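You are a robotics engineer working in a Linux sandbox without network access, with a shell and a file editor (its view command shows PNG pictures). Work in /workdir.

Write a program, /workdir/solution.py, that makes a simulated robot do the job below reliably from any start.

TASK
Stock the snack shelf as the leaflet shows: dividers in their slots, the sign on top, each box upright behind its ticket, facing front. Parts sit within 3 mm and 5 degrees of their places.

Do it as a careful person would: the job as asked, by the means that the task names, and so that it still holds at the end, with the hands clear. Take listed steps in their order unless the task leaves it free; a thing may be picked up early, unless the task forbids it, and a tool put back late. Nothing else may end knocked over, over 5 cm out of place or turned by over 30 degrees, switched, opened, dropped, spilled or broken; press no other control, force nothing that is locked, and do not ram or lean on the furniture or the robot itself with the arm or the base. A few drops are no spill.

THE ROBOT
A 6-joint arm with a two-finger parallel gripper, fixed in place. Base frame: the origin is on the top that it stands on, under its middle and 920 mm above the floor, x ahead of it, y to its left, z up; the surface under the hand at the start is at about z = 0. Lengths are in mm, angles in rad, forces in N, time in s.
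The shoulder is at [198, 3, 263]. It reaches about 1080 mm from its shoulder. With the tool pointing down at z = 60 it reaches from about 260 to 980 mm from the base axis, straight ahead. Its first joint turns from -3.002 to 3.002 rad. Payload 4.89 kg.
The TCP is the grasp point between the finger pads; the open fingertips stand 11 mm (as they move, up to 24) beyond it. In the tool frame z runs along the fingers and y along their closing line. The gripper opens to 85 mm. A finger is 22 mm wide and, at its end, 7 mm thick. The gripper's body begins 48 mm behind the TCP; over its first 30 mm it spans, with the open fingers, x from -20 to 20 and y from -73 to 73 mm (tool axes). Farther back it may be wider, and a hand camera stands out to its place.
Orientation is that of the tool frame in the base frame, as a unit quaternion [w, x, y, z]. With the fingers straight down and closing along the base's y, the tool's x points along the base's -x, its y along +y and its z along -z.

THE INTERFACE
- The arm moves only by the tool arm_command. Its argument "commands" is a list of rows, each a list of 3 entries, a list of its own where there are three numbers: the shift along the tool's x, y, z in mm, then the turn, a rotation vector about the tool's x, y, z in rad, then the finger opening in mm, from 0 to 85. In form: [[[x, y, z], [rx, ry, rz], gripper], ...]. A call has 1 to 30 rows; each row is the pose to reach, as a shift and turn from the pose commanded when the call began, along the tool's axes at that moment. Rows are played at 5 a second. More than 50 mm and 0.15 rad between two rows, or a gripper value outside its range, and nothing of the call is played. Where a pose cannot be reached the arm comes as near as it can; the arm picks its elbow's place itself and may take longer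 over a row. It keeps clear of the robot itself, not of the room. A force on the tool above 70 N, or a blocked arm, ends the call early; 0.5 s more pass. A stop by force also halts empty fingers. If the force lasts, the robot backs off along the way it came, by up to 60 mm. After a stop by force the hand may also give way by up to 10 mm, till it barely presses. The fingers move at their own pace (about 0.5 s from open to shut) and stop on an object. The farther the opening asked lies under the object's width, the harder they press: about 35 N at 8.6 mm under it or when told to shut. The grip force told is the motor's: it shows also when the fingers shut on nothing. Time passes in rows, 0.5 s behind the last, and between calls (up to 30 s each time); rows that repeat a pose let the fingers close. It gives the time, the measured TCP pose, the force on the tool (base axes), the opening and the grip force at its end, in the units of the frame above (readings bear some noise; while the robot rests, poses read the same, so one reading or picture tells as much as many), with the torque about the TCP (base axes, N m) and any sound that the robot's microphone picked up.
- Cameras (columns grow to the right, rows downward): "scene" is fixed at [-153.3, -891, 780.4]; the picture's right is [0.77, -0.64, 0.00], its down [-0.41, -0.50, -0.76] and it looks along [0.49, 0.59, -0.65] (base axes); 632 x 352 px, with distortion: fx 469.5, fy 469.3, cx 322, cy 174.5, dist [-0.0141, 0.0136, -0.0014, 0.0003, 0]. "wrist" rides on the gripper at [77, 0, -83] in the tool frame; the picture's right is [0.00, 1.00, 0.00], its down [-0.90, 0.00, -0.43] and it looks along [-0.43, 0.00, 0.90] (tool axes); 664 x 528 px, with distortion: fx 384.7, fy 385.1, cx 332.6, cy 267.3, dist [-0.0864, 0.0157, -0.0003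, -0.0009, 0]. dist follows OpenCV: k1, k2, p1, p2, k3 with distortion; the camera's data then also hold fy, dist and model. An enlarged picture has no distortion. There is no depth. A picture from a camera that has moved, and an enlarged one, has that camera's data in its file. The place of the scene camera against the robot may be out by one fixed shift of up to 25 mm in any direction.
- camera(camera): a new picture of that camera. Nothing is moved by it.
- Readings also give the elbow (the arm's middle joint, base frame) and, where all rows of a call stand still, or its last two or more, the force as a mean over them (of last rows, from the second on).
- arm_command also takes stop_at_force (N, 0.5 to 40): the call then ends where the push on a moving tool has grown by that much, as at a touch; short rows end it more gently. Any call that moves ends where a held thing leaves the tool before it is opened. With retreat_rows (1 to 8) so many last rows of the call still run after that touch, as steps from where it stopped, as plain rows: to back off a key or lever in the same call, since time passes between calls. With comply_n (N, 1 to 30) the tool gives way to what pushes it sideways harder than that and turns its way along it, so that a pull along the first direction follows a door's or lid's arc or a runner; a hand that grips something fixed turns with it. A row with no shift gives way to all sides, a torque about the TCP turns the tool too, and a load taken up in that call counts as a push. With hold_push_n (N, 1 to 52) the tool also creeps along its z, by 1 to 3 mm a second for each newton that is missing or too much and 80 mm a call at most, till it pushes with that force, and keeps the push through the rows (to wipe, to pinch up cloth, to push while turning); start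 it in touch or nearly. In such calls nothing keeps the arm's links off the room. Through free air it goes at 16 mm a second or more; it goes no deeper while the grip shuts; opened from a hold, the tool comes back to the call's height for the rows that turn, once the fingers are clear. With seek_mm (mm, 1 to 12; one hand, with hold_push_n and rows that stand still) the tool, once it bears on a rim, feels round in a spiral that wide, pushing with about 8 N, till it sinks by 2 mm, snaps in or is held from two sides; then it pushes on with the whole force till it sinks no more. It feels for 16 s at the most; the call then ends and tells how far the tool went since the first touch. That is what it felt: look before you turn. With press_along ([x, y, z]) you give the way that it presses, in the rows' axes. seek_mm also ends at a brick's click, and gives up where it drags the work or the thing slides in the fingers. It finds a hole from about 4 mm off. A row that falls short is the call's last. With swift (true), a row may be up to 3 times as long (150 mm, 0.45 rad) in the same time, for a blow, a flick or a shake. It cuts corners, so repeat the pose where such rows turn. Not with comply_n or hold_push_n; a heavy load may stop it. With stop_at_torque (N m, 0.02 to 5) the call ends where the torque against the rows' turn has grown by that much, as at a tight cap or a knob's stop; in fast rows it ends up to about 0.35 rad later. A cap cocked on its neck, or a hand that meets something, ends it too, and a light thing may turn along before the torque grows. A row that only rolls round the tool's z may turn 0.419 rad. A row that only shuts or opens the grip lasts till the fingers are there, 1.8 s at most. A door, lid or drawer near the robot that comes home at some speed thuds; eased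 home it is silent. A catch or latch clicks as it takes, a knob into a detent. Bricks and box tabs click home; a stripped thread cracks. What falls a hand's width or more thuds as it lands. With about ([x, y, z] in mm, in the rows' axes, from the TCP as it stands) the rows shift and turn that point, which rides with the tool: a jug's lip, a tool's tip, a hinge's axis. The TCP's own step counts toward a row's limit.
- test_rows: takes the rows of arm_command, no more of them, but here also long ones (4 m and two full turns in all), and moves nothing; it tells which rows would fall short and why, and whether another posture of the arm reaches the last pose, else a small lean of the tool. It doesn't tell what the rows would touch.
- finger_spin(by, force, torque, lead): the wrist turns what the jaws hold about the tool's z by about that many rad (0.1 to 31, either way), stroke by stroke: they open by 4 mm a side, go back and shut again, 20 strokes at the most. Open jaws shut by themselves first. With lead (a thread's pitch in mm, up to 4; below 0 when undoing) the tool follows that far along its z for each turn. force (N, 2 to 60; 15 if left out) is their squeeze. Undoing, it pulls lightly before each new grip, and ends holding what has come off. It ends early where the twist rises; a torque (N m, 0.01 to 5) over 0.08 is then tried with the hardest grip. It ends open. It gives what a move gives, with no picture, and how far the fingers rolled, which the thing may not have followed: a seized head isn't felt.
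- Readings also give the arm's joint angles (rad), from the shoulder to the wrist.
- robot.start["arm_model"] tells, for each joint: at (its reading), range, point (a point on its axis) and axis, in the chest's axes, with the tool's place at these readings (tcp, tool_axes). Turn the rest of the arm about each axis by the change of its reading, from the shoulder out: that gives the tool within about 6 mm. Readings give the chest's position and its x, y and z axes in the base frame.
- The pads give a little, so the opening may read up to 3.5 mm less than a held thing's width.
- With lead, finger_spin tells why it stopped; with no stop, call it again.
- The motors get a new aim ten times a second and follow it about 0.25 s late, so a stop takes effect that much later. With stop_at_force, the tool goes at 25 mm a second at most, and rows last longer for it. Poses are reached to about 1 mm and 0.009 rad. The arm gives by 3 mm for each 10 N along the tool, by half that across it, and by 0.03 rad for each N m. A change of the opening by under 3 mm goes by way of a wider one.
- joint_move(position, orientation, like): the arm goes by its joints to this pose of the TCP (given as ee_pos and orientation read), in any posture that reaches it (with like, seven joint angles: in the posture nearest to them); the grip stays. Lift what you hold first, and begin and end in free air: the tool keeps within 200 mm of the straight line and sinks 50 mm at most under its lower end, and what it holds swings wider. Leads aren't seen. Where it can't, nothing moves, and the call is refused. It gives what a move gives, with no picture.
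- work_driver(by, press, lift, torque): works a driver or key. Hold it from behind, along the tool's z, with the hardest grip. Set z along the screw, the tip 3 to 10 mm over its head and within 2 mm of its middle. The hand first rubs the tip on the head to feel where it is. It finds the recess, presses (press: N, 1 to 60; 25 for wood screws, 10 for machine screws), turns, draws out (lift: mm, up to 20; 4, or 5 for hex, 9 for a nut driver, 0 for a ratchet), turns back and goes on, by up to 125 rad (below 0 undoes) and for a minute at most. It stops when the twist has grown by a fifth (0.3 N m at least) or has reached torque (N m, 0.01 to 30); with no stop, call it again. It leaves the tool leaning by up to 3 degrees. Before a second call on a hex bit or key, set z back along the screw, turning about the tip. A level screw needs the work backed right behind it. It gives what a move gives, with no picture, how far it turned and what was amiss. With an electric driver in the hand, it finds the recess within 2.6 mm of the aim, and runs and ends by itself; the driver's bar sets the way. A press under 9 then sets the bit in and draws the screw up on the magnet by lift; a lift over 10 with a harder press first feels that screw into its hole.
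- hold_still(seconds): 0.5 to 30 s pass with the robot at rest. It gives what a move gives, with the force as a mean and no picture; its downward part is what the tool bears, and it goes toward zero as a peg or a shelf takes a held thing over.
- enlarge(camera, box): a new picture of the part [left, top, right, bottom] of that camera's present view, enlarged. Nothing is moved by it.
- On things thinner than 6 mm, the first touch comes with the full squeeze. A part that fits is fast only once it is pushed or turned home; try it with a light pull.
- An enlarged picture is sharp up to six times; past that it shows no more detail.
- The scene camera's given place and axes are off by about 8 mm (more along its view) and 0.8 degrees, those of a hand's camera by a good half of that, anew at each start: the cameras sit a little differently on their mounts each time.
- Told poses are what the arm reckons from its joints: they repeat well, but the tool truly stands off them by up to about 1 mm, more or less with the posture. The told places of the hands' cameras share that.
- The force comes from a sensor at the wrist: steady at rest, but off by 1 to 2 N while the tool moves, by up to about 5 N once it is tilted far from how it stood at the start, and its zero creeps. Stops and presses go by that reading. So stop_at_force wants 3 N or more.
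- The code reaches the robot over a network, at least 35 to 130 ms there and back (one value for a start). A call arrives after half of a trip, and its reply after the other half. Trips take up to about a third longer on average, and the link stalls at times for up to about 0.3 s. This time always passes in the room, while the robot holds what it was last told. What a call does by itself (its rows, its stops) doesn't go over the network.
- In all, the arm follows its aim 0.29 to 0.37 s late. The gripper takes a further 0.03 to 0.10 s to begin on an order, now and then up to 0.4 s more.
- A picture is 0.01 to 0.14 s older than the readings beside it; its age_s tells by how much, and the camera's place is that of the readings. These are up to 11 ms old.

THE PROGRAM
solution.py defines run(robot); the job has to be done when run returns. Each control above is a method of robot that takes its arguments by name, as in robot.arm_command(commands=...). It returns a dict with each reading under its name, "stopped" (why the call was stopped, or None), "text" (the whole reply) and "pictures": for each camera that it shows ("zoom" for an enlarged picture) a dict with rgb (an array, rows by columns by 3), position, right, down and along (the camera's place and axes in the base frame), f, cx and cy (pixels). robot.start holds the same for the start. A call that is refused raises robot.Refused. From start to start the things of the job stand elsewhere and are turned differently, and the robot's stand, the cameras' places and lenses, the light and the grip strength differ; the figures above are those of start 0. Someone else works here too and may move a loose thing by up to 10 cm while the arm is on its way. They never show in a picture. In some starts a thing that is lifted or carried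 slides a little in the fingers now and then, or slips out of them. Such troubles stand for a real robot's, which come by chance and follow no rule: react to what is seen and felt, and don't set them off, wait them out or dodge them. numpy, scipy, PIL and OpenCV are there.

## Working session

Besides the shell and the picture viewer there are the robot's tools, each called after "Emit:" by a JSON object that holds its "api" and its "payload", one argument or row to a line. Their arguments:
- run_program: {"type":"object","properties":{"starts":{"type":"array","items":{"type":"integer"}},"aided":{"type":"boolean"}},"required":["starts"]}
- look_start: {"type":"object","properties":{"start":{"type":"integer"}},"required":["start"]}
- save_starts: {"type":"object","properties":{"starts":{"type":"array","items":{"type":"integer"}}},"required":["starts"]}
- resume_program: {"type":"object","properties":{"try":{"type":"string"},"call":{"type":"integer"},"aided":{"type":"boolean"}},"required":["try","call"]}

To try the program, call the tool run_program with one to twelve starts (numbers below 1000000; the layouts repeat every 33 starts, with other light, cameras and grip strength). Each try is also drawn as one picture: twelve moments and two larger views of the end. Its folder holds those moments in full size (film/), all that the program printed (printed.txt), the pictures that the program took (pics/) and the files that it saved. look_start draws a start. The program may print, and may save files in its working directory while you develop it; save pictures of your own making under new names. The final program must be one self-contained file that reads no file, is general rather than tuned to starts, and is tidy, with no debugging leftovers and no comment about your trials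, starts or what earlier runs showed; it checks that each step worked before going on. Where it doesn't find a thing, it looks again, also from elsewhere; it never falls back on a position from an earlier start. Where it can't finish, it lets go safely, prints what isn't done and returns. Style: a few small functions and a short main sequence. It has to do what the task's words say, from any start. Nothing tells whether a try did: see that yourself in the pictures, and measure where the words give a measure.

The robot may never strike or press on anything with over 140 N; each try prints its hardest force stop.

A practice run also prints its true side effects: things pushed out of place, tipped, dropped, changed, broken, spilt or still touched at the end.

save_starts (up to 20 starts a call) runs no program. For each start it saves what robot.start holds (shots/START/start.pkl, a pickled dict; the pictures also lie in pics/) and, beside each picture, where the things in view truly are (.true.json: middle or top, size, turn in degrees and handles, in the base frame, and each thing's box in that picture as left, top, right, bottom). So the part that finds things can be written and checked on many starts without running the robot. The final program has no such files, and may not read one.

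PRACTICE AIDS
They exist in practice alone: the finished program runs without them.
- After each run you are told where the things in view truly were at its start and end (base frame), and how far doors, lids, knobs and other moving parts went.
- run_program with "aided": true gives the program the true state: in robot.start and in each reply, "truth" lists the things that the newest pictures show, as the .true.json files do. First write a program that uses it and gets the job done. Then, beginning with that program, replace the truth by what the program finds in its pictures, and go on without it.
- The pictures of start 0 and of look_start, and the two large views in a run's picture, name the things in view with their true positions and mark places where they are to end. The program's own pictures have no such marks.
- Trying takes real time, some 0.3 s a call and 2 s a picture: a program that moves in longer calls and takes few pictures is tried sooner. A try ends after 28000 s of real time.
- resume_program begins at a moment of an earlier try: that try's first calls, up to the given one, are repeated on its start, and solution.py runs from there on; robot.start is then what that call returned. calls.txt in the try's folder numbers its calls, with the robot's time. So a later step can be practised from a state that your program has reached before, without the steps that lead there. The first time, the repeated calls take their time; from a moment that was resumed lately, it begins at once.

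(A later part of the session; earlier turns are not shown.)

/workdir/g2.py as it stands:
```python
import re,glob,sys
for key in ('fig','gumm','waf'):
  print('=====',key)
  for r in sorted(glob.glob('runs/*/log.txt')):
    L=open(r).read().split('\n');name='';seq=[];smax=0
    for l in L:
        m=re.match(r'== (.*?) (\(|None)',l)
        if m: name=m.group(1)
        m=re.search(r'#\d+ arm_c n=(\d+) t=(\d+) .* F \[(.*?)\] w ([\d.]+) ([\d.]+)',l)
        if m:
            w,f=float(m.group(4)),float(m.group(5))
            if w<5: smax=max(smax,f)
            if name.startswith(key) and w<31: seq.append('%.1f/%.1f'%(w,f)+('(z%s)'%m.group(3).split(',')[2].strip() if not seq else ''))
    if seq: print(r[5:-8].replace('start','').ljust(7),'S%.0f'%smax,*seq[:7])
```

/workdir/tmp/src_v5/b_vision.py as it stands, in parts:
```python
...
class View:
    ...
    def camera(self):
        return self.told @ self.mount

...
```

```bash
cd /workdir; grep -n -A22 "def squeeze" tmp/src_v4/c_arm.py; grep -n -B2 -A6 "squeeze" tmp/src_v4/d_job.py; grep -n -A12 "^TIERS" tmp/src_v4/a_geometry.py; python3 g2.py | grep -v "^0[01]"| cut -c1-110
```

```text
147:    def squeeze(self, span, force):
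148-        """Close in on a part, farther each time, until the pads press it with about that force."""
149-        pinch = force / 5
150-        while True:
151-            self.grip(max(span - pinch, 0))
152-            if self.force > 0.8 * force or pinch >= 9:
153-                return
154-            pinch = min(pinch * force / max(self.force, force / 2), 9)
155-
156-    def held_fast(self, way):
157-        """Whether the load resists a small move sideways, as it does in a socket."""
158-        start = raised(self.tool, 1.5)
159-        self.move(start)
160-        stopped = self.follow(line(start, pose(*5 * way) @ start, self.flipped, 0.7), stop_at_force=4)
161-        self.move(start)
162-        return bool(stopped) and self.holding
163-
164-    def feel_in(self):
165-        """Press down and feel round for the opening that the held part has missed."""
166-        self.read(self.call("arm_command", commands=self.rows([self.tool] * 10), hold_push_n=8,
167-                            seek_mm=4, press_along=(-self.tool[2, :3]).tolist()))
168-
169-    def flip_wrist(self):
344-        else:
345-            arm.move(grasp, 5, stop_at_force=6)
346:        arm.squeeze(plan.span, part.force)
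347-        if not arm.holding or abs(arm.width - plan.span + 2) > 6:
348-            arm.grip(max(wide, arm.width + 4))
349-            self.lose(part, grasp)
350-            raise Trouble("the grasp missed")
351-        x, _, z = offset(grasp, arm.tool)[:3]
352-        self.load, self.held, self.span = part, pose(-x, 0, -z) @ inv(plan.grasp), plan.span
122:TIERS = [
123-    (20.3, 78, (-103.9, -29.3, 51.3, 113.9),
124-     [("pretzels", 88, 100, 217, 0.56, 1, 9), ("wafers", 66, 96, 50, 0.69, 1, 3.4),
125-      ("cocoa", 72, 104, 22, 0.46, 1, 9), ("oats", 54, 92, 182, 0.49, 1, 9),
126-      ("cheese bites", 78, 100, 3, 0.6, -1, 9)]),
127-    (-54.8, 22, (-137.9, -51.3, 23.3, 119.9),
128-     [("gummies", 54, 60, 343, 0.33, -1, 5), ("mints", 78, 70, 120, 0.39, -1, 9),
129-      ("toffee", 66, 66, 30, 0.7, -1, 9), ("fig rolls", 88, 74, 275, 0.41, -1, 4.5),
130-      ("almonds", 72, 68, 0, 0, 1, 9)]),
131-]
132-INNER_END, SLOT_DEPTH, SOCKET_Y, SOCKET_TOP, SOCKET_DEPTH = 198.2, 14, 69.4, 112, 26
133-
134-
===== fig
020_0   S32 24.8/5.0(z2.0) 25.2/5.3 24.8/6.1
020_1   S24 25.2/4.7(z0.2) 25.2/4.4 25.2/4.5
020_12  S21 25.1/5.0(z3.0) 25.7/4.2 25.7/4.0
020_25  S37 24.4/5.8(z2.5) 25.2/6.0 24.8/5.4
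022_1   S24 25.2/5.0(z1.9) 25.2/4.8 25.2/4.7 25.2/5.4 25.2/4.8
022_15  S22 25.2/4.9(z1.7) 25.2/4.7 25.2/4.7 25.2/5.2 25.2/5.0
022_16  S17 25.3/4.6(z2.4) 25.3/4.3 25.3/5.1 25.3/4.8 25.3/5.0 25.3/4.5 25.3/4.6
022_17  S19 24.8/4.8(z0.7) 24.8/4.8 24.8/5.5 24.8/5.6 24.8/5.4
022_18  S24 25.3/5.1(z1.1) 24.9/4.6 25.3/5.0 25.3/5.3 25.3/5.4 25.3/5.0
022_19  S22 25.2/5.3(z1.2) 25.2/5.0 25.2/4.6 25.2/4.8 25.2/5.1 25.2/5.2 25.2/4.8
022_20  S38 23.1/0.0(z-0.8) 23.1/0.0 23.1/0.3 23.1/0.0 23.1/0.1 23.1/0.0
022_21  S36 24.4/6.1(z2.2) 24.4/6.0 24.4/5.8 24.4/5.4 24.4/5.5 24.4/5.2 24.4/6.0
023_1   S24 29.1/0.4(z0.0) 29.1/0.4 27.2/1.5 24.4/6.4 24.4/5.7 24.4/5.3 24.4/5.5
023_15  S22 29.5/1.3(z1.3) 29.3/0.3 27.1/2.2 25.2/4.7 25.2/5.1 25.2/4.7 25.2/4.8
023_16  S17 29.7/0.6(z-0.3) 28.8/1.2 26.9/1.8 24.4/5.1 24.4/5.1 24.4/5.0 24.4/5.7
023_18  S24 29.6/0.7(z-0.1) 28.3/0.6 26.4/2.4 24.9/5.3 24.9/5.0 24.9/5.6 24.9/5.4
023_19  S22 29.5/0.3(z0.3) 28.8/1.3 26.6/2.6 24.8/4.9 24.8/5.0 24.8/4.7 24.8/4.8
023_20  S37 29.1/0.4(z0.5) 28.9/0.4 26.5/0.0 23.1/2.5 21.6/5.7 29.1/0.0 28.1/0.0
023_22  S38 29.3/1.5(z1.5) 28.3/0.0 26.4/1.3 23.6/4.6 23.6/4.6 23.6/4.4 23.6/4.0
023_23  S22 29.6/0.3(z1.3) 28.9/0.7 26.9/2.1 24.5/6.8 24.5/5.9 24.5/6.4 24.5/6.1
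024_11  S30 25.2/4.3(z3.3) 25.2/0.2 24.5/0.1 24.5/0.2 24.5/0.2 24.5/0.1
024_9   S23 25.6/3.5(z1.4) 25.6/3.4 25.6/3.5 25.6/3.8 24.4/0.2 25.6/3.7 25.6/3.3
031_31  S19 25.5/3.6(z1.6) 25.5/3.5 25.5/3.5 25.5/3.5 25.5/3.6
031_32  S33 24.8/0.0(z-0.4) 25.2/0.1 25.2/0.0 25.2/0.0
031_35  S30 25.7/3.6(z1.0) 25.7/3.8 25.7/3.6 25.7/3.9 25.7/3.5
031_48  S37 23.7/6.5(z2.6) 23.1/6.5 23.1/6.2 23.1/6.3 23.1/6.0
031_51  S40 26.0/3.1(z2.3) 26.0/3.2 26.0/2.6 26.0/3.5 26.0/3.3 26.0/3.0
031_53  S33 25.3/4.1(z3.7) 25.3/4.4 25.3/4.3 25.3/4.1 25.3/4.3
031_55  S30 25.2/4.4(z2.8) 25.2/4.3 25.2/4.0 25.2/3.8 25.2/3.8
031_56  S23 24.0/0.1(z1.7) 24.4/0.9 24.8/0.3 23.2/2.3 23.2/1.4 23.2/1.7 23.2/2.0
===== gumm
020_0   S32 24.0/5.8(z1.0) 24.0/5.9 24.0/5.6
020_1   S24 24.8/5.6(z1.5) 24.8/6.0 24.8/5.9
020_12  S21 24.8/5.7(z0.3) 24.8/5.7 24.8/5.6
020_25  S37 24.1/6.9(z1.6) 24.1/6.7 24.1/6.7
022_1   S24 24.8/6.1(z1.3) 24.8/5.6 24.8/5.9 24.8/5.3 24.8/6.3
022_15  S22 24.7/5.7(z1.7) 24.7/5.1 24.7/5.6 24.7/5.6 24.7/5.1 24.7/5.2
022_16  S17 24.4/6.4(z-0.2) 24.4/6.4 24.4/6.5 24.4/6.0 24.4/6.9
022_17  S19 24.5/7.0(z3.3) 24.5/6.4 24.5/6.0 24.5/6.4 24.5/6.2
022_18  S24 24.9/6.0(z0.5) 24.9/5.9 24.9/5.3 24.9/6.0 24.9/5.8
022_19  S22 24.5/6.5(z0.8) 24.5/6.6 24.5/6.9 24.5/6.1 24.5/6.6
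022_20  S38 28.3/0.9(z-1.9) 28.1/0.1 23.1/0.1
022_21  S36 23.9/6.4(z0.5) 23.9/6.5 23.9/6.4 23.9/6.9 23.9/6.7
023_1   S24 29.6/1.0(z0.3) 28.1/0.0 26.0/2.4 24.0/4.8 24.0/4.8 24.0/4.5 24.0/5.0
023_15  S22 29.5/1.0(z1.3) 28.8/1.1 26.9/2.0 24.0/6.2 24.0/5.5 24.0/5.3 24.0/5.6
023_16  S17 29.9/1.1(z-0.5) 27.6/1.1 27.1/1.6 24.4/4.7 24.4/5.6 24.4/5.8 24.4/5.4
023_18  S24 29.6/0.5(z-0.1) 28.3/1.5 26.4/2.0 23.9/6.3 23.9/6.6 23.9/6.2 23.9/6.1
023_19  S22 29.9/0.6(z0.7) 27.7/1.1 28.4/0.0 23.8/3.5 22.7/5.7 22.7/5.2 22.7/6.0
023_20  S37 29.1/0.4(z-0.1) 28.1/0.9 26.0/3.3 24.7/5.9 24.7/5.4 24.7/5.8 24.7/5.6
023_22  S38 29.6/0.7(z1.0) 28.3/0.0 24.9/2.1 23.2/5.6 23.2/5.7 23.2/5.7 23.2/5.5
023_23  S22 29.9/1.1(z0.2) 27.5/0.9 26.9/1.0 23.1/1.0 21.8/3.0 29.2/0.1 28.6/0.1
024_9   S23 25.6/3.6(z0.4) 25.6/3.5 25.6/3.5 23.6/0.0 25.2/4.8 25.2/4.5 25.2/4.4
031_31  S19 24.4/2.2(z0.4) 24.4/1.7 24.4/1.3 24.4/1.6 24.4/1.2
031_32  S33 25.6/4.0(z-0.4) 25.6/4.3 25.6/3.6 25.6/4.3 25.6/4.1
031_35  S30 25.7/3.6(z0.8) 25.7/4.0 25.7/3.2 25.7/3.5 25.7/4.0 25.7/3.4
031_51  S40 25.6/3.5(z0.9) 25.6/3.3 25.6/3.1 25.6/3.5 25.6/3.4
031_53  S33 24.9/0.1(z1.0) 25.3/0.9 25.3/0.5 25.3/0.1
031_55  S30 25.5/4.1(z0.1) 25.5/4.4 25.5/4.0 25.5/3.6 25.5/4.1
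031_56  S23 25.6/4.2(z1.6) 25.6/3.5 25.6/3.5 25.6/3.9 25.6/3.4
===== waf
020_0   S32 29.6/4.2(z0.6) 29.6/4.6 29.6/4.5 29.6/4.6 29.6/5.0 29.6/4.6 29.6/4.8
020_12  S21 29.4/2.9(z-0.7) 29.4/2.6 29.4/2.9 29.4/2.8 29.4/2.3 29.4/2.7
020_25  S37 29.6/4.4(z0.6) 29.6/4.5 29.6/4.7 29.6/5.1 29.6/5.4 29.6/5.4
022_1   S24 29.6/3.5(z0.2) 29.6/3.5 29.6/3.6 29.6/3.1 29.6/3.3
022_15  S22 29.5/2.6(z1.0) 29.5/2.8 29.5/3.3 29.5/2.9 29.5/3.0
022_16  S17 29.7/2.6(z-1.0) 29.7/2.9 29.7/2.3 29.7/3.3 29.7/2.6 29.7/2.8
022_17  S19 29.5/3.1(z-0.1) 29.5/2.9 29.5/3.5 29.5/2.9 29.5/3.2 29.5/2.6
022_18  S24 29.6/2.7(z1.2) 29.6/4.1 29.6/3.3 29.6/3.0 29.6/3.9
022_19  S22 29.5/3.3(z0.3) 29.5/3.4 29.5/3.9 29.5/3.3 29.5/3.5
022_20  S38 28.1/0.9(z-0.8) 28.1/1.2 28.1/1.4 28.1/1.0 28.3/1.5 28.3/1.1
022_21  S36 29.6/5.7(z0.4) 29.6/5.5 29.6/5.5 29.1/6.0 29.1/5.6
023_1   S24 29.6/2.3(z-0.2) 29.6/1.5 29.6/4.5 29.6/4.8 29.6/4.7 29.6/5.0 29.6/4.3
023_15  S22 30.0/0.3(z1.1) 28.3/0.0 27.6/0.1 26.9/5.2 26.9/5.6 26.9/4.9 26.9/5.7
023_16  S17 29.7/1.5(z-0.2) 29.7/0.8 29.7/4.9 29.7/4.6 29.7/4.5 29.7/4.8 29.7/4.6
023_18  S24 30.0/0.3(z0.4) 28.9/0.0 27.6/0.1 25.6/2.0 24.9/12.2 24.9/11.8 24.9/11.9
023_19  S22 29.9/1.4(z-0.2) 29.9/1.2 29.2/5.4 29.2/6.0 29.2/5.6 29.2/6.0 29.2/5.9
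023_20  S37 29.9/0.6(z-0.2) 28.9/1.7 27.6/2.4 28.9/0.1 22.9/0.3 22.4/4.1 22.4/4.5
023_22  S38 29.6/1.3(z1.0) 29.6/1.9 27.6/1.6 27.2/8.4 27.2/8.2 27.2/8.4 27.2/8.8
023_23  S22 29.9/0.9(z1.1) 27.5/0.1 25.8/2.8 25.8/2.5 25.8/3.1 25.8/3.0 25.8/2.7
031_31  S19 29.7/3.9(z0.9) 29.7/3.4 29.7/3.6 29.7/3.9 29.7/3.1
031_32  S33 29.5/4.0(z-0.2) 29.5/3.7 29.5/3.2 29.5/3.2 29.5/3.1
031_35  S30 29.6/3.8(z0.2) 29.6/2.6 28.5/0.0 29.6/3.4 29.6/2.8 29.6/3.9 29.6/3.2
031_48  S37 27.9/0.1(z-0.2) 28.8/0.0 28.8/0.1 28.8/0.0
031_51  S40 29.6/3.7(z1.0) 29.6/3.6 29.6/3.3 29.6/3.3 29.6/3.6
031_53  S33 29.6/4.4(z1.6) 29.6/3.7 29.6/4.3 29.6/4.2 29.6/4.2
031_55  S30 29.7/4.1(z1.4) 29.7/3.8 29.7/4.0 29.7/3.5 29.7/3.7
031_56  S23 29.6/4.1(z1.0) 29.6/4.0 29.6/3.7 29.6/3.5 29.6/3.6
```

```bash
cd /workdir; for v in 2 3; do echo v$v; grep -n -A10 "def squeeze\|def grip" tmp/src_v$v/c_arm.py | head -30;  grep -n -A22 "def pick(self, part, plan" tmp/src_v$v/d_job.py | grep -i "grip\|squeeze\|opening"; done; ./lg.sh 022_start18 fig almonds | head -16; ./lg.sh 020_start0 fig almonds | head -16
```

```text
v2
123:    def grip(self, opening):
124-        self.opening = float(opening)
125-        self.follow([self.tool] * 2)
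126-
127-    def feel_in(self):
128-        """Press down and feel round for the opening that the held part has missed."""
129-        self.read(self.robot.arm_command(commands=self.rows([self.tool] * 10), hold_push_n=8,
130-                                         seek_mm=4, press_along=(-self.tool[2, :3]).tolist()))
131-
132-    def flip_wrist(self):
133-        angles = np.insert(joints(self.tool, not self.flipped), 2, 0)
243-        arm.opening = thickness + 14
246-        arm.grip(part.squeeze)
v3
131:    def grip(self, opening):
132-        self.opening = opening
133-        self.follow([self.tool] * 2)
134-
135-    def held_fast(self, way):
136-        """Whether the load resists a small move sideways, as it does in a socket."""
137-        start = raised(self.tool, 1.5)
138-        self.move(start)
139-        stopped = self.follow(line(start, pose(*5 * way) @ start, self.flipped, 0.7), stop_at_force=4)
140-        self.move(start)
141-        return bool(stopped) and self.holding
285-        arm.opening = self.opening(part, plan.span, grasp, 14)
288-        arm.grip(max(plan.span - part.pinch, 0))
== fig rolls (372.6 -256.1 78.2 | 98.2) real 1118 cpu 76
 #447 test: would fall short: row 16 (row 16: the arm would meet the robot's body; short by 98.0 mm and 0.0 rad;
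 plan flip True cost 6.9 span 30 lean 7 tilt 10 tip [ 3.3 0. -38.1] at (372.6 -256.1 78.2 | 98.2)
 #450 n=25 t=760 [316.7, -181.2, 218.6] F [-0.2, -0.4, -0.3] w 60.0 0.1 
 #451 n=9 t=762 [372.7, -257.2, 145.5] F [-0.9, 0.0, -0.8] w 60.0 0.1 
 #452 view 102
 fit sightings [ 1.1 -0.1 0.3] [ 1.3 -0.2 0.3] [ 0.3 2.3 -178.9] [0.73, 0.7, 0.49]
 #453 n=2 t=764 [372.2, -255.8, 145.6] F [-0.8, -0.4, -0.7] w 44.1 0.0 
 #454 n=18 t=768 [372.7, -255.5, 63.3] F [-0.9, 0.0, -0.2] w 44.1 0.1 
 #455 n=3 t=770 [372.7, -255.6, 63.8] F [-0.6, -0.4, 1.1] w 25.3 5.1 
 #456 n=5 t=771 [372.6, -255.0, 88.1] F [-0.7, -0.4, -1.8] w 24.9 4.6 
 #457 view 103
 held truth - belief [ 0.5 -1.6 0.4] 98.0 0
 TRUTH fig roll box [373.0, -256.0, 41.0] 99.0 -> [373.0, -256.0, 66.0] 98.0 0
 fit check_hold [-1.2 1.3 0. ] match 0.52
 #459 n=25 t=777 [315.5, -244.2, 199.9] F [-0.4, -0.1, -0.5] w 25.3 5.0 
== fig rolls (361.9 -462.5 78.6 | -94.0) real 1286 cpu 68
 plan flip False cost 3.8 span 30 lean 7 tilt 0 tip [ -0. 0. -40.] at (361.9 -462.5 78.6 | -94.0)
 #440 n=11 t=751 [361.9, -462.2, 147.3] F [0.0, 0.2, 0.2] w 60.0 0.1 
 #441 view 101
 fit sightings [-0.1 -1.1 -1.8] [-0.1 -1.1 -1.8] [ -0. 0.8 178.5] [0.82, 0.86, 0.49]
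 #442 n=2 t=752 [361.1, -463.1, 147.6] F [-0.7, 0.7, 0.1] w 44.0 0.0 
 #443 n=19 t=757 [360.2, -461.7, 61.5] F [-0.3, 0.3, 1.0] w 44.0 0.0 
 #444 n=3 t=759 [360.2, -461.5, 62.1] F [-0.3, 0.3, 2.0] w 24.8 5.0 
!! TROUBLE fig rolls the grasp missed
 #445 n=3 t=760 [360.5, -461.5, 61.1] F [-0.7, 0.1, 0.2] w 34.4 0.0 
 #446 n=6 t=762 [360.7, -461.9, 121.6] F [-0.5, 1.1, -0.3] w 34.4 0.1 
== almonds (358.9 -576.3 72.0 | -90.6) real 1305 cpu 69
== fig rolls (360.8 -462.3 78.6 | -95.8) real 1373 cpu 71
 plan flip False cost 3.8 span 30 lean 7 tilt 0 tip [ -0. 0. -40.] at (360.8 -462.3 78.6 | -95.8)
 #472 n=25 t=812 [362.6, -462.3, 146.6] F [0.1, 0.5, 0.0] w 60.4 0.1 
 #473 view 105
```

```bash
cd /workdir; for a in "32 fig" "48 wafers" "53 gummies" "56 fig" "48 fig"; do set -- $a; echo "--- $a"; awk "/^== $2/{c++} c==1" runs/031_start$1/log.txt | head -17 | grep -v "view \|test" | cut -c1-150 | tail -n +2; done
```

```text
--- 32 fig
  plan flip True cost 5.5 span 30 lean 7 tilt 0 tip [ -0.   0. -40.] final True at (367.6 -371.5 78.4 | -93.3)
   #416 arm_c n=25 t=717 [384.4, -304.6, 216.0] F [0.6, 0.4, -0.8] w 60.5 0.1  
   #417 arm_c n=7 t=720 [367.6, -371.4, 145.6] F [0.0, -0.1, -0.6] w 60.5 0.1  
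        err [ 0.   0.1 -0.4] [ 1. -4. -2.] dz
     fit sightings [-2.5 -1.7 -2.1] 0.96 [-2.5 -1.7 -2.2] 0.96
     fit top [-0.2  1.   1.7] support 0.93
   #419 arm_c n=2 t=722 [367.7, -368.9, 145.6] F [1.1, -0.1, -0.3] w 44.5 0.0  
        err [ 0.6 -0.2  0. ] [-2.  2. -0.] dz
   #420 arm_c n=18 t=726 [366.9, -368.4, 62.0] F [0.8, 0.1, -0.5] w 44.5 0.0  
        err [-0.2  0.3  0.4] [-2.  1. -0.] dz
   #421 arm_c n=3 t=728 [366.8, -368.4, 61.6] F [0.3, 0.4, -0.4] w 24.8 0.0 stopped in row 3: the held thing left the tool; the commanded pose is now 
   SQUEEZE 5.2 24.8 0.0
   #422 arm_c n=3 t=729 [366.8, -368.4, 61.6] F [0.5, 0.5, -0.4] w 43.9 0.1  
        err [0. 0. 0.] [-0.  0.  0.] dz
!! TROUBLE fig rolls the grasp missed
--- 48 wafers
  plan flip False cost 9.6 span 30 lean 9 tilt 0 tip [ -0.   0. -28.] final True at (381.9 390.3 100.2 | -90.5)
   #265 arm_c n=25 t=456 [388.4, 367.7, 175.5] F [-0.7, 0.3, -0.8] w 60.0 0.0  
   #266 arm_c n=3 t=458 [380.9, 390.4, 170.6] F [-0.9, -0.9, -0.3] w 60.0 0.1  
        err [-1.   0.1  0.1] [ 1.  2. -1.] dz
     fit sightings [ 1.1 -0.8 -2. ] 0.63 [ 1.  -0.8 -2.1] 0.63
     fit top [-0.   0.6  2.2] support 0.91
   #268 arm_c n=2 t=459 [382.0, 388.9, 170.5] F [-0.2, -0.2, -1.2] w 44.1 0.2  
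        err [ 0.3 -0.3 -0.1] [1. 2. 2.] dz
   #269 arm_c n=16 t=463 [381.8, 390.0, 95.8] F [-1.3, -0.2, -0.2] w 44.1 0.1  
        err [0.1 0.8 0.2] [-0. -2.  2.] dz
   #270 arm_c n=3 t=465 [381.7, 390.0, 95.4] F [-0.7, 0.2, -0.2] w 27.9 0.1 stopped in row 3: the held thing left the tool; the commanded pose is now 
   SQUEEZE 1.6 27.9 0.1
   #271 arm_c n=3 t=467 [381.7, 390.0, 95.4] F [-0.5, 0.3, -0.1] w 44.1 0.0  
        err [0. 0. 0.] [ 0. -0.  0.] dz
!! TROUBLE wafers the grasp missed
--- 53 gummies
   #346 arm_c n=25 t=594 [479.8, 34.2, 341.0] F [-1.5, -0.8, 0.9] w 60.0 0.1  
   #347 arm_c n=8 t=597 [369.2, 257.8, 341.4] F [-0.9, -1.3, 1.1] w 60.0 0.0  
        err [ 0.6 -0.3  1.4] [-1.  0.  2.] dz
   #348 joint n=0 t=602 [368.3, 257.7, 341.5] F [-1.6, -0.7, 0.6] w 60.0 0.1  
  plan flip True cost 7.7 span 30 lean 7 tilt 0 tip [ -0.   0. -36.] final True at (310.1 427.7 64.1 | -98.3)
   #351 arm_c n=25 t=608 [303.7, 244.9, 208.9] F [0.3, -0.3, 0.7] w 60.0 0.1  
   #352 arm_c n=18 t=613 [310.5, 427.9, 145.5] F [-0.6, -0.1, 0.2] w 60.0 0.1  
        err [ 0.4  0.2 -0.5] [0. 2. 2.] dz
     fit sightings [ 1.8 -0.6 -0.3] 0.73 [ 1.8 -0.7 -0.5] 0.72
     fit top [-0.1  0.6  0.9] support 0.83
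   #354 arm_c n=2 t=614 [309.6, 426.2, 145.4] F [-0.2, -0.3, 0.6] w 44.1 0.1  
        err [-0.3  0.3 -0.1] [0. 2. 1.] dz
   #355 arm_c n=20 t=619 [310.1, 426.6, 52.0] F [-0.3, 0.2, 1.0] w 44.1 0.1  
        err [0.2 0.7 0.5] [0. 2. 1.] dz
   #356 arm_c n=3 t=621 [310.2, 426.3, 51.3] F [-0.4, -0.2, 1.0] w 24.9 0.1 stopped in row 3: the held thing left the tool; the commanded pose is now 
--- 56 fig
  plan flip True cost 5.5 span 30 lean 7 tilt 0 tip [ -0.   0. -40.] final True at (343.6 -309.4 78.0 | -90.3)
   #414 arm_c n=25 t=663 [358.6, -256.5, 215.4] F [0.5, 0.0, 1.2] w 60.0 0.1  
   #415 arm_c n=7 t=665 [342.7, -309.4, 145.8] F [0.5, 0.8, 1.5] w 59.6 0.1  
        err [-0.9  0.  -0.2] [-2. -2.  2.] dz
     fit sightings [-3.1 -2.4 -2.7] 1.00 [-3.1 -2.4 -2.7] 1.00
     fit top [0.7 0.8 1.6] support 0.94
   #417 arm_c n=2 t=666 [342.4, -307.3, 145.4] F [0.1, 0.0, 1.6] w 43.6 0.1  
        err [ 0.5 -0.2 -0.4] [1. 4. 0.] dz
   #418 arm_c n=18 t=671 [341.1, -306.6, 62.2] F [0.7, -0.5, 1.5] w 43.6 0.1  
        err [-0.8  0.5  0.8] [ 2. -1.  0.] dz
   #419 arm_c n=3 t=673 [341.2, -306.6, 62.2] F [0.8, 0.0, 1.7] w 24.0 0.1 stopped in row 3: the held thing left the tool; the commanded pose is now t
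   SQUEEZE 5.7 24.0 0.1
   #420 arm_c n=3 t=674 [341.2, -306.6, 62.2] F [1.1, -0.4, 1.3] w 44.0 0.1  
        err [0. 0. 0.] [ 0.  0. -0.] dz
!! TROUBLE fig rolls the grasp missed
--- 48 fig
  plan flip True cost 5.5 span 30 lean 7 tilt 0 tip [  0.   0. -40.] final True at (345.6 -356.1 78.0 | -93.5)
   #505 arm_c n=16 t=808 [347.0, -356.2, 146.0] F [-0.5, -0.5, 0.3] w 59.7 0.1  
        err [ 1.4 -0.1  0. ] [-2. -1.  0.] dz
     fit sightings [-0.1 -1.6 -1.1] 0.93 [-0.1 -1.6 -1. ] 0.93
     fit top [0.2 0.2 0.3] support 0.94
   #507 arm_c n=2 t=810 [344.1, -356.1, 145.9] F [0.1, -0.3, -0.4] w 43.5 0.0  
        err [-0.1  0.  -0.1] [ 3.  2. -3.] dz
   #508 arm_c n=18 t=814 [344.4, -356.6, 61.8] F [-0.1, -0.6, -0.4] w 43.5 0.2  
        err [ 0.2 -0.5  0.4] [-2.  0.  2.] dz
   #509 arm_c n=3 t=816 [344.3, -356.7, 62.3] F [0.0, -0.4, 2.6] w 23.7 6.5  
        err [-0.1 -0.1  0.5] [-0.  0. -0.] dz
   SQUEEZE 5.0 23.7 6.5
      held truth - belief [ 0.6  1.1 -0.1] -95.0 0
   #511 arm_c n=5 t=818 [344.2, -356.7, 86.8] F [-0.4, -0.7, -1.8] w 23.1 6.5  
```

```bash
cd /workdir; cat probe.py; grep -n "^== \|SQUEEZE" runs/031_start32/log.txt | sed -n 19,44p | cut -c1-80; grep -B1 SQUEEZE runs/031_start32/log.txt | grep "#" | cut -c1-20 | tr '\n' ' '; sed -n 418,423p runs/031_start32/calls.txt | cut -c1-300
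```

```text
import time
def run(robot):
    def go(z, w, n=1, tag=''):
        r = robot.arm_command(commands=[[[0, 0, -z * (i + 1) / n], [0, 0, 0], w] for i in range(n)] + [[[0, 0, -z], [0, 0, 0], w]] * (1 if z else 0))
        print(tag, r['clock'], r['ee_pos'][2], r['contact_force'], r['width'], r['grasp_force'], r['stopped'] or '', r.get('sound') or '', [t['centre'][2] for t in robot.camera(camera='wrist')['truth'] if 'fig' in t['name']])
        return r
    time.sleep(0.7)
    r = go(100, 24.4, 16, 'lift')
    for k in range(3): go(0, 24.4, 1, 'wait')
400:== pretzels (429.4 419.9 104.3 | -93.9) real 872 cpu 48
413:   SQUEEZE 3.9 28.8 6.6
443:== wafers (356.7 422.7 100.2 | -96.5) real 928 cpu 50
457:   SQUEEZE 1.7 29.5 4.0
488:== cocoa (437.9 -486.2 108.2 | -87.9) real 1001 cpu 53
501:   SQUEEZE 3.9 28.8 7.4
531:== oats (293.5 -495.8 96.0 | -87.5) real 1071 cpu 57
545:   SQUEEZE 3.9 28.8 6.5
576:== cheese bites (443.1 -359.1 104.2 | 98.8) real 1137 cpu 60
589:   SQUEEZE 3.9 29.5 10.1
614:== gummies (285.5 436.7 64.1 | -90.9) real 1199 cpu 62
631:   SQUEEZE 5.5 25.6 4.0
662:== mints (351.9 308.6 74.1 | -91.8) real 1270 cpu 65
675:   SQUEEZE 3.9 28.8 7.2
705:== toffee (423.8 305.8 70.1 | -91.6) real 1327 cpu 67
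718:   SQUEEZE 3.9 28.8 6.9
748:== fig rolls (367.6 -371.5 78.4 | -93.3) real 1393 cpu 70
761:   SQUEEZE 5.2 24.8 0.0
767:== fig rolls None real 1423 cpu 72
819:   SQUEEZE 5.2 25.2 0.1
825:== almonds (366.2 -485.4 72.2 | -90.0) real 1523 cpu 82
840:   SQUEEZE 3.9 28.8 6.8
870:== fig rolls None real 1586 cpu 85
918:   SQUEEZE 5.2 25.2 0.0
924:== fig rolls None real 1667 cpu 95
972:   SQUEEZE 5.2 25.2 0.0
   #421 arm_c n=3 t= 418 719.6 s camera
419 721.5 s arm_command
420 725.9 s arm_command
421 727.8 s arm_command
422 729.4 s arm_command
423 731.5 s arm_command
```

```bash
cd /workdir; cat > solution.py <<'E'
def run(robot):
    def g(w, n=3):
        r = robot.arm_command(commands=[[[0, 0, 0], [0, 0, 0], w]] * n)
        return r
    def cyc(ws):
        out = []
        for w in ws:
            t = g(44)["clock"]
            r = g(w)
            out.append("%.1f:%.1f/%.1f(%.2f)%s" % (w, r["width"], r["grasp_force"], r["clock"] - t, "L" * bool(r["stopped"])))
        print(*out)
    cyc([23.5] * 8)
    cyc([28, 28, 27.5, 27, 27, 26.5, 26, 26, 25.5, 25.5])
    cyc([24.8] * 10)
    cyc([23.5] * 2)
E
```

```text
(no output)
```

Emit:
{"api": "resume_program", "payload": {
  "try": "031_start32",
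  "call": 420
}}

```text
start 32: the program ran to its end; ended at 823 s after 60 calls; force stops 0; side effects: snack fig is still touched; picture: runs/032_start32/film.png
truly, at the start (base frame, mm): stepped snack shelf middle [363.0, -24.0, 56.0], turned -92.0 degrees; gummy box middle [286.0, 436.0, 34.0], turned -90.0 degrees; shelf divider middle [283.0, 362.0, 30.0], turned -92.0 degrees; mint box middle [353.0, 308.0, 39.0], turned -91.0 degrees; shelf divider middle [282.0, 332.0, 30.0], turned -92.0 degrees; shelf divider middle [295.0, -423.0, 30.0], turned -91.0 degrees; fig roll box middle [367.0, -372.0, 41.0], turned -94.0 degrees; shelf divider middle [295.0, -393.0, 30.0], turned -91.0 degrees; almond box middle [366.0, -486.0, 38.0], turned -90.0 degrees; pretzel box middle [430.0, 419.0, 54.0], turned -93.0 degrees; shelf divider middle [280.0, 303.0, 30.0], turned -92.0 degrees; wafer box middle [358.0, 422.0, 52.0], turned -95.0 degrees; shelf divider middle [279.0, 273.0, 30.0], turned -92.0 degrees; cocoa box middle [438.0, -487.0, 56.0], turned -89.0 degrees; shelf divider middle [295.0, -363.0, 30.0], turned -91.0 degrees; oat box middle [294.0, -497.0, 50.0], turned -89.0 degrees
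truly, at the end (base frame, mm): stepped snack shelf middle [363.0, -24.0, 56.0], turned -92.0 degrees; gummy box middle [315.0, 147.0, 52.0], turned -92.0 degrees; shelf divider middle [303.0, -142.0, 34.0], turned 88.0 degrees; mint box middle [313.0, 74.0, 57.0], turned -92.0 degrees; toffee box middle [308.0, -7.0, 55.0], turned -92.0 degrees; shelf divider middle [385.0, 4.0, 90.0], turned -92.0 degrees; fig roll box middle [367.0, -372.0, 41.0], turned -94.0 degrees; shelf divider middle [387.0, 79.0, 90.0], turned -92.0 degrees; almond box middle [366.0, -484.0, 38.0], turned -90.0 degrees; pretzel box middle [388.0, 127.0, 128.0], turned -92.0 degrees; wafer box middle [386.0, 41.0, 126.0], turned -92.0 degrees; shelf divider middle [308.0, -45.0, 34.0], turned -92.0 degrees; cocoa box middle [384.0, -35.0, 130.0], turned -92.0 degrees; shelf divider middle [381.0, -76.0, 90.0], turned -92.0 degrees; oat box middle [381.0, -107.0, 124.0], turned -92.0 degrees; shelf divider middle [379.0, -139.0, 90.0], turned -92.0 degrees
23.5:24.8/5.6(1.60) 23.5:25.2/3.8(1.60) 23.5:24.8/6.2(1.50) 23.5:25.2/5.1(1.90) 23.5:24.8/5.4(1.60) 23.5:25.2/5.0(1.60) 23.5:25.2/4.3(1.60) 23.5:24.8/5.1(1.70)
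28.0:28.1/0.6(1.60) 28.0:28.4/1.0(1.60) 27.5:28.1/1.6(1.50) 27.0:27.2/2.2(1.60) 27.0:27.5/1.4(2.00)L 26.5:27.2/2.2(1.60) 26.0:26.8/2.6(1.60) 26.0:26.5/2.7(1.60) 25.5:26.5/2.4(1.60) 25.5:26.5/3.0(1.50)
24.8:25.9/3.5(1.60) 24.8:25.9/3.2(1.60) 24.8:25.9/3.1(1.60) 24.8:25.9/2.8(1.60) 24.8:25.9/3.3(1.60) 24.8:25.9/3.9(1.60) 24.8:25.9/3.7(1.60) 24.8:25.9/3.4(1.60) 24.8:25.9/2.9(1.60) 24.8:25.9/3.7(1.50)
23.5:25.2/4.6(1.70) 23.5:24.8/5.0(1.60)
```

```bash
cd /workdir; for s in 31:352 32:421 48:270 48:509 53:356 56:419; do sed -n "$((${s#*:}-1)),$((${s#*:}))p" runs/031_start${s%:*}/calls.txt | tr '\n' ' '; echo; done; cat > solution.py <<'E'
import numpy as np
def run(robot):
    rng = np.random.default_rng(1)
    def g(w, n=3, y=0, a=0):
        return robot.arm_command(commands=[[[0, y, 0], [0, 0, a], w]] * n)
    out = []
    y = a = 0
    t = robot.start["clock"]
    for k in range(40):
        w = 30 - 3.7 - 3.8 / (28.7 / 11)
        r = g(w)
        out.append("[%.1f %.1f] %.1f/%.1f(%.1f)%s" % (y, np.degrees(a), r["width"], r["grasp_force"], r["clock"] - t, "L" * bool(r["stopped"])))
        if r["grasp_force"] < 0.7: break
        g(44)
        y = float(-np.sign(y + 1e-3) * rng.uniform(0, 2)); a = float(-np.sign(a + 1e-5) * np.radians(rng.uniform(0, 2)))
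        t = g(44, 2, y, a)["clock"]
    print(*out)
E
```

```text
351 597.6 s arm_command 352 600.0 s arm_command 
420 725.9 s arm_command 421 727.8 s arm_command 
269 463.3 s arm_command 270 465.2 s arm_command 
508 814.1 s arm_command 509 815.7 s arm_command 
355 619.0 s arm_command 356 620.8 s arm_command 
418 670.8 s arm_command 419 673.0 s arm_command 
```

Emit:
{"api": "resume_program", "payload": {
  "try": "031_start32",
  "call": 420
}}

```text
start 32: the program ran to its end; ended at 728 s after 1 calls; force stops 0; side effects: snack fig broken; snack fig is still touched; picture: runs/033_start32/film.png
truly, at the start (base frame, mm): stepped snack shelf middle [363.0, -24.0, 56.0], turned -92.0 degrees; gummy box middle [286.0, 436.0, 34.0], turned -90.0 degrees; shelf divider middle [283.0, 362.0, 30.0], turned -92.0 degrees; mint box middle [353.0, 308.0, 39.0], turned -91.0 degrees; shelf divider middle [282.0, 332.0, 30.0], turned -92.0 degrees; shelf divider middle [295.0, -423.0, 30.0], turned -91.0 degrees; fig roll box middle [367.0, -372.0, 41.0], turned -94.0 degrees; shelf divider middle [295.0, -393.0, 30.0], turned -91.0 degrees; almond box middle [366.0, -486.0, 38.0], turned -90.0 degrees; pretzel box middle [430.0, 419.0, 54.0], turned -93.0 degrees; shelf divider middle [280.0, 303.0, 30.0], turned -92.0 degrees; wafer box middle [358.0, 422.0, 52.0], turned -95.0 degrees; shelf divider middle [279.0, 273.0, 30.0], turned -92.0 degrees; cocoa box middle [438.0, -487.0, 56.0], turned -89.0 degrees; shelf divider middle [295.0, -363.0, 30.0], turned -91.0 degrees; oat box middle [294.0, -497.0, 50.0], turned -89.0 degrees
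truly, at the end (base frame, mm): stepped snack shelf middle [363.0, -24.0, 56.0], turned -92.0 degrees; gummy box middle [315.0, 147.0, 52.0], turned -92.0 degrees; shelf divider middle [303.0, -142.0, 34.0], turned 88.0 degrees; mint box middle [313.0, 74.0, 57.0], turned -92.0 degrees; toffee box middle [308.0, -7.0, 55.0], turned -92.0 degrees; shelf divider middle [385.0, 4.0, 90.0], turned -92.0 degrees; fig roll box middle [367.0, -370.0, 41.0], turned -94.0 degrees; shelf divider middle [387.0, 79.0, 90.0], turned -92.0 degrees; almond box middle [366.0, -484.0, 38.0], turned -90.0 degrees; pretzel box middle [388.0, 127.0, 128.0], turned -92.0 degrees; wafer box middle [386.0, 41.0, 126.0], turned -92.0 degrees; shelf divider middle [308.0, -45.0, 34.0], turned -92.0 degrees; cocoa box middle [384.0, -35.0, 130.0], turned -92.0 degrees; shelf divider middle [381.0, -76.0, 90.0], turned -92.0 degrees; oat box middle [381.0, -107.0, 124.0], turned -92.0 degrees; shelf divider middle [379.0, -139.0, 90.0], turned -92.0 degrees
[0.0 0.0] 24.8/0.0(2.0)L
```

```bash
cd /workdir; cat > solution.py <<'E'
import numpy as np
def run(robot):
    rng = np.random.default_rng(1)
    def g(w, n=3, y=0, a=0):
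        return robot.arm_command(commands=[[[0, y, 0], [0, 0, a], w]] * n)
    out = []
    y = a = 0
    t = robot.start["clock"]
    for k in range(80):
        w = 23.5 if k < 30 else 24.844
        r = g(w)
        out.append("%.1f/%.1f%s" % (r["width"], r["grasp_force"], "L" * bool(r["stopped"])))
        if r["grasp_force"] < 0.7: break
        g(60)
        y = float(-np.sign(y + 1e-3) * rng.uniform(0, 1.2)); a = float(-np.sign(a + 1e-5) * np.radians(rng.uniform(0, 1)))
        t = g(44, 2, y, a)["clock"]
    print(*out, y, a)
E
```

```text
(no output)
```

Emit:
{"api": "resume_program", "payload": {
  "try": "031_start32",
  "call": 420
}}

```text
start 32: the program ran to its end; ended at 1085 s after 240 calls; force stops 0; side effects: none; picture: runs/034_start32/film.png
truly, at the start (base frame, mm): stepped snack shelf middle [363.0, -24.0, 56.0], turned -92.0 degrees; gummy box middle [286.0, 436.0, 34.0], turned -90.0 degrees; shelf divider middle [283.0, 362.0, 30.0], turned -92.0 degrees; mint box middle [353.0, 308.0, 39.0], turned -91.0 degrees; shelf divider middle [282.0, 332.0, 30.0], turned -92.0 degrees; shelf divider middle [295.0, -423.0, 30.0], turned -91.0 degrees; fig roll box middle [367.0, -372.0, 41.0], turned -94.0 degrees; shelf divider middle [295.0, -393.0, 30.0], turned -91.0 degrees; almond box middle [366.0, -486.0, 38.0], turned -90.0 degrees; pretzel box middle [430.0, 419.0, 54.0], turned -93.0 degrees; shelf divider middle [280.0, 303.0, 30.0], turned -92.0 degrees; wafer box middle [358.0, 422.0, 52.0], turned -95.0 degrees; shelf divider middle [279.0, 273.0, 30.0], turned -92.0 degrees; cocoa box middle [438.0, -487.0, 56.0], turned -89.0 degrees; shelf divider middle [295.0, -363.0, 30.0], turned -91.0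 degrees; oat box middle [294.0, -497.0, 50.0], turned -89.0 degrees
truly, at the end (base frame, mm): stepped snack shelf middle [363.0, -24.0, 56.0], turned -92.0 degrees; gummy box middle [315.0, 147.0, 52.0], turned -92.0 degrees; shelf divider middle [303.0, -142.0, 34.0], turned 88.0 degrees; mint box middle [313.0, 74.0, 57.0], turned -92.0 degrees; toffee box middle [308.0, -7.0, 55.0], turned -92.0 degrees; shelf divider middle [385.0, 4.0, 90.0], turned -92.0 degrees; fig roll box middle [367.0, -373.0, 41.0], turned -90.0 degrees; shelf divider middle [387.0, 79.0, 90.0], turned -92.0 degrees; almond box middle [366.0, -484.0, 38.0], turned -90.0 degrees; pretzel box middle [388.0, 127.0, 128.0], turned -92.0 degrees; wafer box middle [386.0, 41.0, 126.0], turned -92.0 degrees; shelf divider middle [308.0, -45.0, 34.0], turned -92.0 degrees; cocoa box middle [384.0, -35.0, 130.0], turned -92.0 degrees; shelf divider middle [381.0, -76.0, 90.0], turned -92.0 degrees; oat box middle [381.0, -107.0, 124.0], turned -92.0 degrees; shelf divider middle [379.0, -139.0, 90.0], turned -92.0 degrees
24.8/5.1 25.2/3.9 24.8/5.7 25.2/4.5 25.2/4.7 24.8/5.8 25.2/4.8 24.8/5.3 25.2/4.5 25.2/4.0 24.8/5.1 25.2/4.1 24.8/5.7 25.2/4.8 25.2/3.8 24.8/5.4 25.2/5.1 24.8/5.9 25.2/4.8 25.2/4.2 24.8/5.2 25.2/4.6 25.6/5.1 24.8/4.7 25.2/4.4 24.8/5.5 25.2/5.0 25.2/3.6 24.8/5.1 25.2/4.5 25.9/3.2 25.9/3.1 25.9/3.5 25.9/3.4 25.9/3.4 25.9/3.3 25.9/3.6 25.9/3.3 25.9/3.5 25.9/3.4 25.9/3.3 25.9/3.4 25.9/3.5 25.9/3.8 25.9/3.7 25.9/3.1 25.9/3.2 25.9/4.1 25.9/3.6 25.9/3.3 25.9/3.4 25.9/3.4 25.9/3.1 25.9/3.6 25.9/4.0 25.9/3.5 25.9/3.3 25.9/3.8 25.9/3.3 25.9/3.6 25.9/3.8 25.9/3.5 25.9/3.3 25.9/3.3 25.9/3.7 25.9/3.5 25.9/3.4 25.9/3.3 25.9/3.7 25.9/3.5 25.9/3.4 25.9/3.3 25.9/3.7 25.9/3.4 25.9/3.2 25.9/3.5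 25.9/3.7 25.9/3.5 25.9/3.3 25.9/3.1 0.27827985415456613 0.01468219823242495
```

```bash
cd /workdir; cat > solution.py <<'E'
def run(robot):
    def show(r): return "%.2f:%s/%s%s" % (r["clock"] - t, r.get("width"), r.get("grasp_force"), "L" * bool(r.get("stopped")))
    t = robot.start["clock"]
    for w, wide in ((24.844, 44), (24.844, 85), (27, 85), (23.5, 85), (27, 44), (28.5, 85), (25, 44)):
        r = robot.arm_command(commands=[[[0.6, 0, 0], [0, 0, 0], w]])
        print(w, show(r), *[show(robot.camera(camera="wrist")) for _ in range(6)])
        t = robot.arm_command(commands=[[[-0.6, 0, 0], [0, 0, 0], wide]] * 4)["clock"]
    print(r["text"])
E
```

```text
(no output)
```

Emit:
{"api": "resume_program", "payload": {
  "try": "031_start32",
  "call": 420
}}

```text
start 32: the program crashed; ended at 727 s after 2 calls; force stops 0; side effects: snack fig broken; snack fig is still touched; picture: runs/035_start32/film.png
truly, at the start (base frame, mm): stepped snack shelf middle [363.0, -24.0, 56.0], turned -92.0 degrees; gummy box middle [286.0, 436.0, 34.0], turned -90.0 degrees; shelf divider middle [283.0, 362.0, 30.0], turned -92.0 degrees; mint box middle [353.0, 308.0, 39.0], turned -91.0 degrees; shelf divider middle [282.0, 332.0, 30.0], turned -92.0 degrees; shelf divider middle [295.0, -423.0, 30.0], turned -91.0 degrees; fig roll box middle [367.0, -372.0, 41.0], turned -94.0 degrees; shelf divider middle [295.0, -393.0, 30.0], turned -91.0 degrees; almond box middle [366.0, -486.0, 38.0], turned -90.0 degrees; pretzel box middle [430.0, 419.0, 54.0], turned -93.0 degrees; shelf divider middle [280.0, 303.0, 30.0], turned -92.0 degrees; wafer box middle [358.0, 422.0, 52.0], turned -95.0 degrees; shelf divider middle [279.0, 273.0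, 30.0], turned -92.0 degrees; cocoa box middle [438.0, -487.0, 56.0], turned -89.0 degrees; shelf divider middle [295.0, -363.0, 30.0], turned -91.0 degrees; oat box middle [294.0, -497.0, 50.0], turned -89.0 degrees
truly, at the end (base frame, mm): stepped snack shelf middle [363.0, -24.0, 56.0], turned -92.0 degrees; gummy box middle [315.0, 147.0, 52.0], turned -92.0 degrees; shelf divider middle [303.0, -142.0, 34.0], turned 88.0 degrees; mint box middle [313.0, 74.0, 57.0], turned -92.0 degrees; toffee box middle [308.0, -7.0, 55.0], turned -92.0 degrees; shelf divider middle [385.0, 4.0, 90.0], turned -92.0 degrees; fig roll box middle [367.0, -371.0, 41.0], turned -94.0 degrees; shelf divider middle [387.0, 79.0, 90.0], turned -92.0 degrees; almond box middle [366.0, -484.0, 38.0], turned -90.0 degrees; pretzel box middle [388.0, 127.0, 128.0], turned -92.0 degrees; wafer box middle [386.0, 41.0, 126.0], turned -92.0 degrees; shelf divider middle [308.0, -45.0, 34.0], turned -92.0 degrees; cocoa box middle [384.0, -35.0, 130.0], turned -92.0 degrees; shelf divider middle [381.0, -76.0, 90.0], turned -92.0 degrees; oat box middle [381.0, -107.0, 124.0], turned -92.0 degrees; shelf divider middle [379.0, -139.0, 90.0], turned -92.0 degrees
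Traceback (most recent call last):
  File "solution.py", line 6, in run
    print(w, show(r), *[show(robot.camera(camera="wrist")) for _ in range(6)])
                        ~~~~^^^^^^^^^^^^^^^^^^^^^^^^^^^^^^
  File "solution.py", line 2, in show
    def show(r): return "%.2f:%s/%s%s" % (r["clock"] - t, r.get("width"), r.get("grasp_force"), "L" * bool(r.get("stopped")))
                                          ~^^^^^^^^^
KeyError: 'clock'
```

```bash
cd /workdir; cat > mkprobe.py <<'E'
import sys
open('solution.py','w').write('''import time
def run(robot):
    def g(w, n=3):
        r = robot.arm_command(commands=[[[0, 0, 0], [0, 0, 0], x] for x in (w if type(w) is list else [w] * n)])
        print(w, "%.2f" % (r["clock"] - robot.start["clock"]), r["width"], r["grasp_force"], r["contact_force"], (r["stopped"] or "")[:18], end=" | ")
    '''+sys.argv[1]+'\n')
E
python3 mkprobe.py "time.sleep(0.25); g(24.844)"
```

```text
(no output)
```

Emit:
{"api": "resume_program", "payload": {
  "try": "031_start32",
  "call": 420
}}

```text
start 32: the program ran to its end; ended at 728 s after 1 calls; force stops 0; side effects: snack fig broken; snack fig is still touched; picture: runs/036_start32/film.png
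truly, at the start (base frame, mm): stepped snack shelf middle [363.0, -24.0, 56.0], turned -92.0 degrees; gummy box middle [286.0, 436.0, 34.0], turned -90.0 degrees; shelf divider middle [283.0, 362.0, 30.0], turned -92.0 degrees; mint box middle [353.0, 308.0, 39.0], turned -91.0 degrees; shelf divider middle [282.0, 332.0, 30.0], turned -92.0 degrees; shelf divider middle [295.0, -423.0, 30.0], turned -91.0 degrees; fig roll box middle [367.0, -372.0, 41.0], turned -94.0 degrees; shelf divider middle [295.0, -393.0, 30.0], turned -91.0 degrees; almond box middle [366.0, -486.0, 38.0], turned -90.0 degrees; pretzel box middle [430.0, 419.0, 54.0], turned -93.0 degrees; shelf divider middle [280.0, 303.0, 30.0], turned -92.0 degrees; wafer box middle [358.0, 422.0, 52.0], turned -95.0 degrees; shelf divider middle [279.0, 273.0, 30.0], turned -92.0 degrees; cocoa box middle [438.0, -487.0, 56.0], turned -89.0 degrees; shelf divider middle [295.0, -363.0, 30.0], turned -91.0 degrees; oat box middle [294.0, -497.0, 50.0], turned -89.0 degrees
truly, at the end (base frame, mm): stepped snack shelf middle [363.0, -24.0, 56.0], turned -92.0 degrees; gummy box middle [315.0, 147.0, 52.0], turned -92.0 degrees; shelf divider middle [303.0, -142.0, 34.0], turned 88.0 degrees; mint box middle [313.0, 74.0, 57.0], turned -92.0 degrees; toffee box middle [308.0, -7.0, 55.0], turned -92.0 degrees; shelf divider middle [385.0, 4.0, 90.0], turned -92.0 degrees; fig roll box middle [367.0, -370.0, 41.0], turned -94.0 degrees; shelf divider middle [387.0, 79.0, 90.0], turned -92.0 degrees; almond box middle [366.0, -484.0, 38.0], turned -90.0 degrees; pretzel box middle [388.0, 127.0, 128.0], turned -92.0 degrees; wafer box middle [386.0, 41.0, 126.0], turned -92.0 degrees; shelf divider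 middle [308.0, -45.0, 34.0], turned -92.0 degrees; cocoa box middle [384.0, -35.0, 130.0], turned -92.0 degrees; shelf divider middle [381.0, -76.0, 90.0], turned -92.0 degrees; oat box middle [381.0, -107.0, 124.0], turned -92.0 degrees; shelf divider middle [379.0, -139.0, 90.0], turned -92.0 degrees
24.844 2.10 24.8 0.0 [0.4, 0.6, -0.9] stopped in row 3:  |
```

```bash
cd /workdir; python3 mkprobe.py "g(26.5); g(44); g(24.844)"
```

```text
(no output)
```

Emit:
{"api": "resume_program", "payload": {
  "try": "031_start32",
  "call": 420
}}

```text
start 32: the program ran to its end; ended at 731 s after 3 calls; force stops 0; side effects: snack fig is still touched; picture: runs/037_start32/film.png
truly, at the start (base frame, mm): stepped snack shelf middle [363.0, -24.0, 56.0], turned -92.0 degrees; gummy box middle [286.0, 436.0, 34.0], turned -90.0 degrees; shelf divider middle [283.0, 362.0, 30.0], turned -92.0 degrees; mint box middle [353.0, 308.0, 39.0], turned -91.0 degrees; shelf divider middle [282.0, 332.0, 30.0], turned -92.0 degrees; shelf divider middle [295.0, -423.0, 30.0], turned -91.0 degrees; fig roll box middle [367.0, -372.0, 41.0], turned -94.0 degrees; shelf divider middle [295.0, -393.0, 30.0], turned -91.0 degrees; almond box middle [366.0, -486.0, 38.0], turned -90.0 degrees; pretzel box middle [430.0, 419.0, 54.0], turned -93.0 degrees; shelf divider middle [280.0, 303.0, 30.0], turned -92.0 degrees; wafer box middle [358.0, 422.0, 52.0], turned -95.0 degrees; shelf divider middle [279.0, 273.0, 30.0], turned -92.0 degrees; cocoa box middle [438.0, -487.0, 56.0], turned -89.0 degrees; shelf divider middle [295.0, -363.0, 30.0], turned -91.0 degrees; oat box middle [294.0, -497.0, 50.0], turned -89.0 degrees
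truly, at the end (base frame, mm): stepped snack shelf middle [363.0, -24.0, 56.0], turned -92.0 degrees; gummy box middle [315.0, 147.0, 52.0], turned -92.0 degrees; shelf divider middle [303.0, -142.0, 34.0], turned 88.0 degrees; mint box middle [313.0, 74.0, 57.0], turned -92.0 degrees; toffee box middle [308.0, -7.0, 55.0], turned -92.0 degrees; shelf divider middle [385.0, 4.0, 90.0], turned -92.0 degrees; fig roll box middle [367.0, -370.0, 41.0], turned -94.0 degrees; shelf divider middle [387.0, 79.0, 90.0], turned -92.0 degrees; almond box middle [366.0, -484.0, 38.0], turned -90.0 degrees; pretzel box middle [388.0, 127.0, 128.0], turned -92.0 degrees; wafer box middle [386.0, 41.0, 126.0], turned -92.0 degrees; shelf divider middle [308.0, -45.0, 34.0], turned -92.0 degrees; cocoa box middle [384.0, -35.0, 130.0], turned -92.0 degrees; shelf divider middle [381.0, -76.0, 90.0], turned -92.0 degrees; oat box middle [381.0, -107.0, 124.0], turned -92.0 degrees; shelf divider middle [379.0, -139.0, 90.0], turned -92.0 degrees
26.5 1.60 27.2 2.1 [0.8, 0.3, 0.4]  | 44 3.20 43.9 0.1 [0.9, 0.3, -0.6]  | 24.844 4.70 25.9 3.4 [0.8, -0.1, 1.0]  |
```

```bash
cd /workdir; python3 mkprobe.py "g(33); g(24.844)"
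```

```text
(no output)
```

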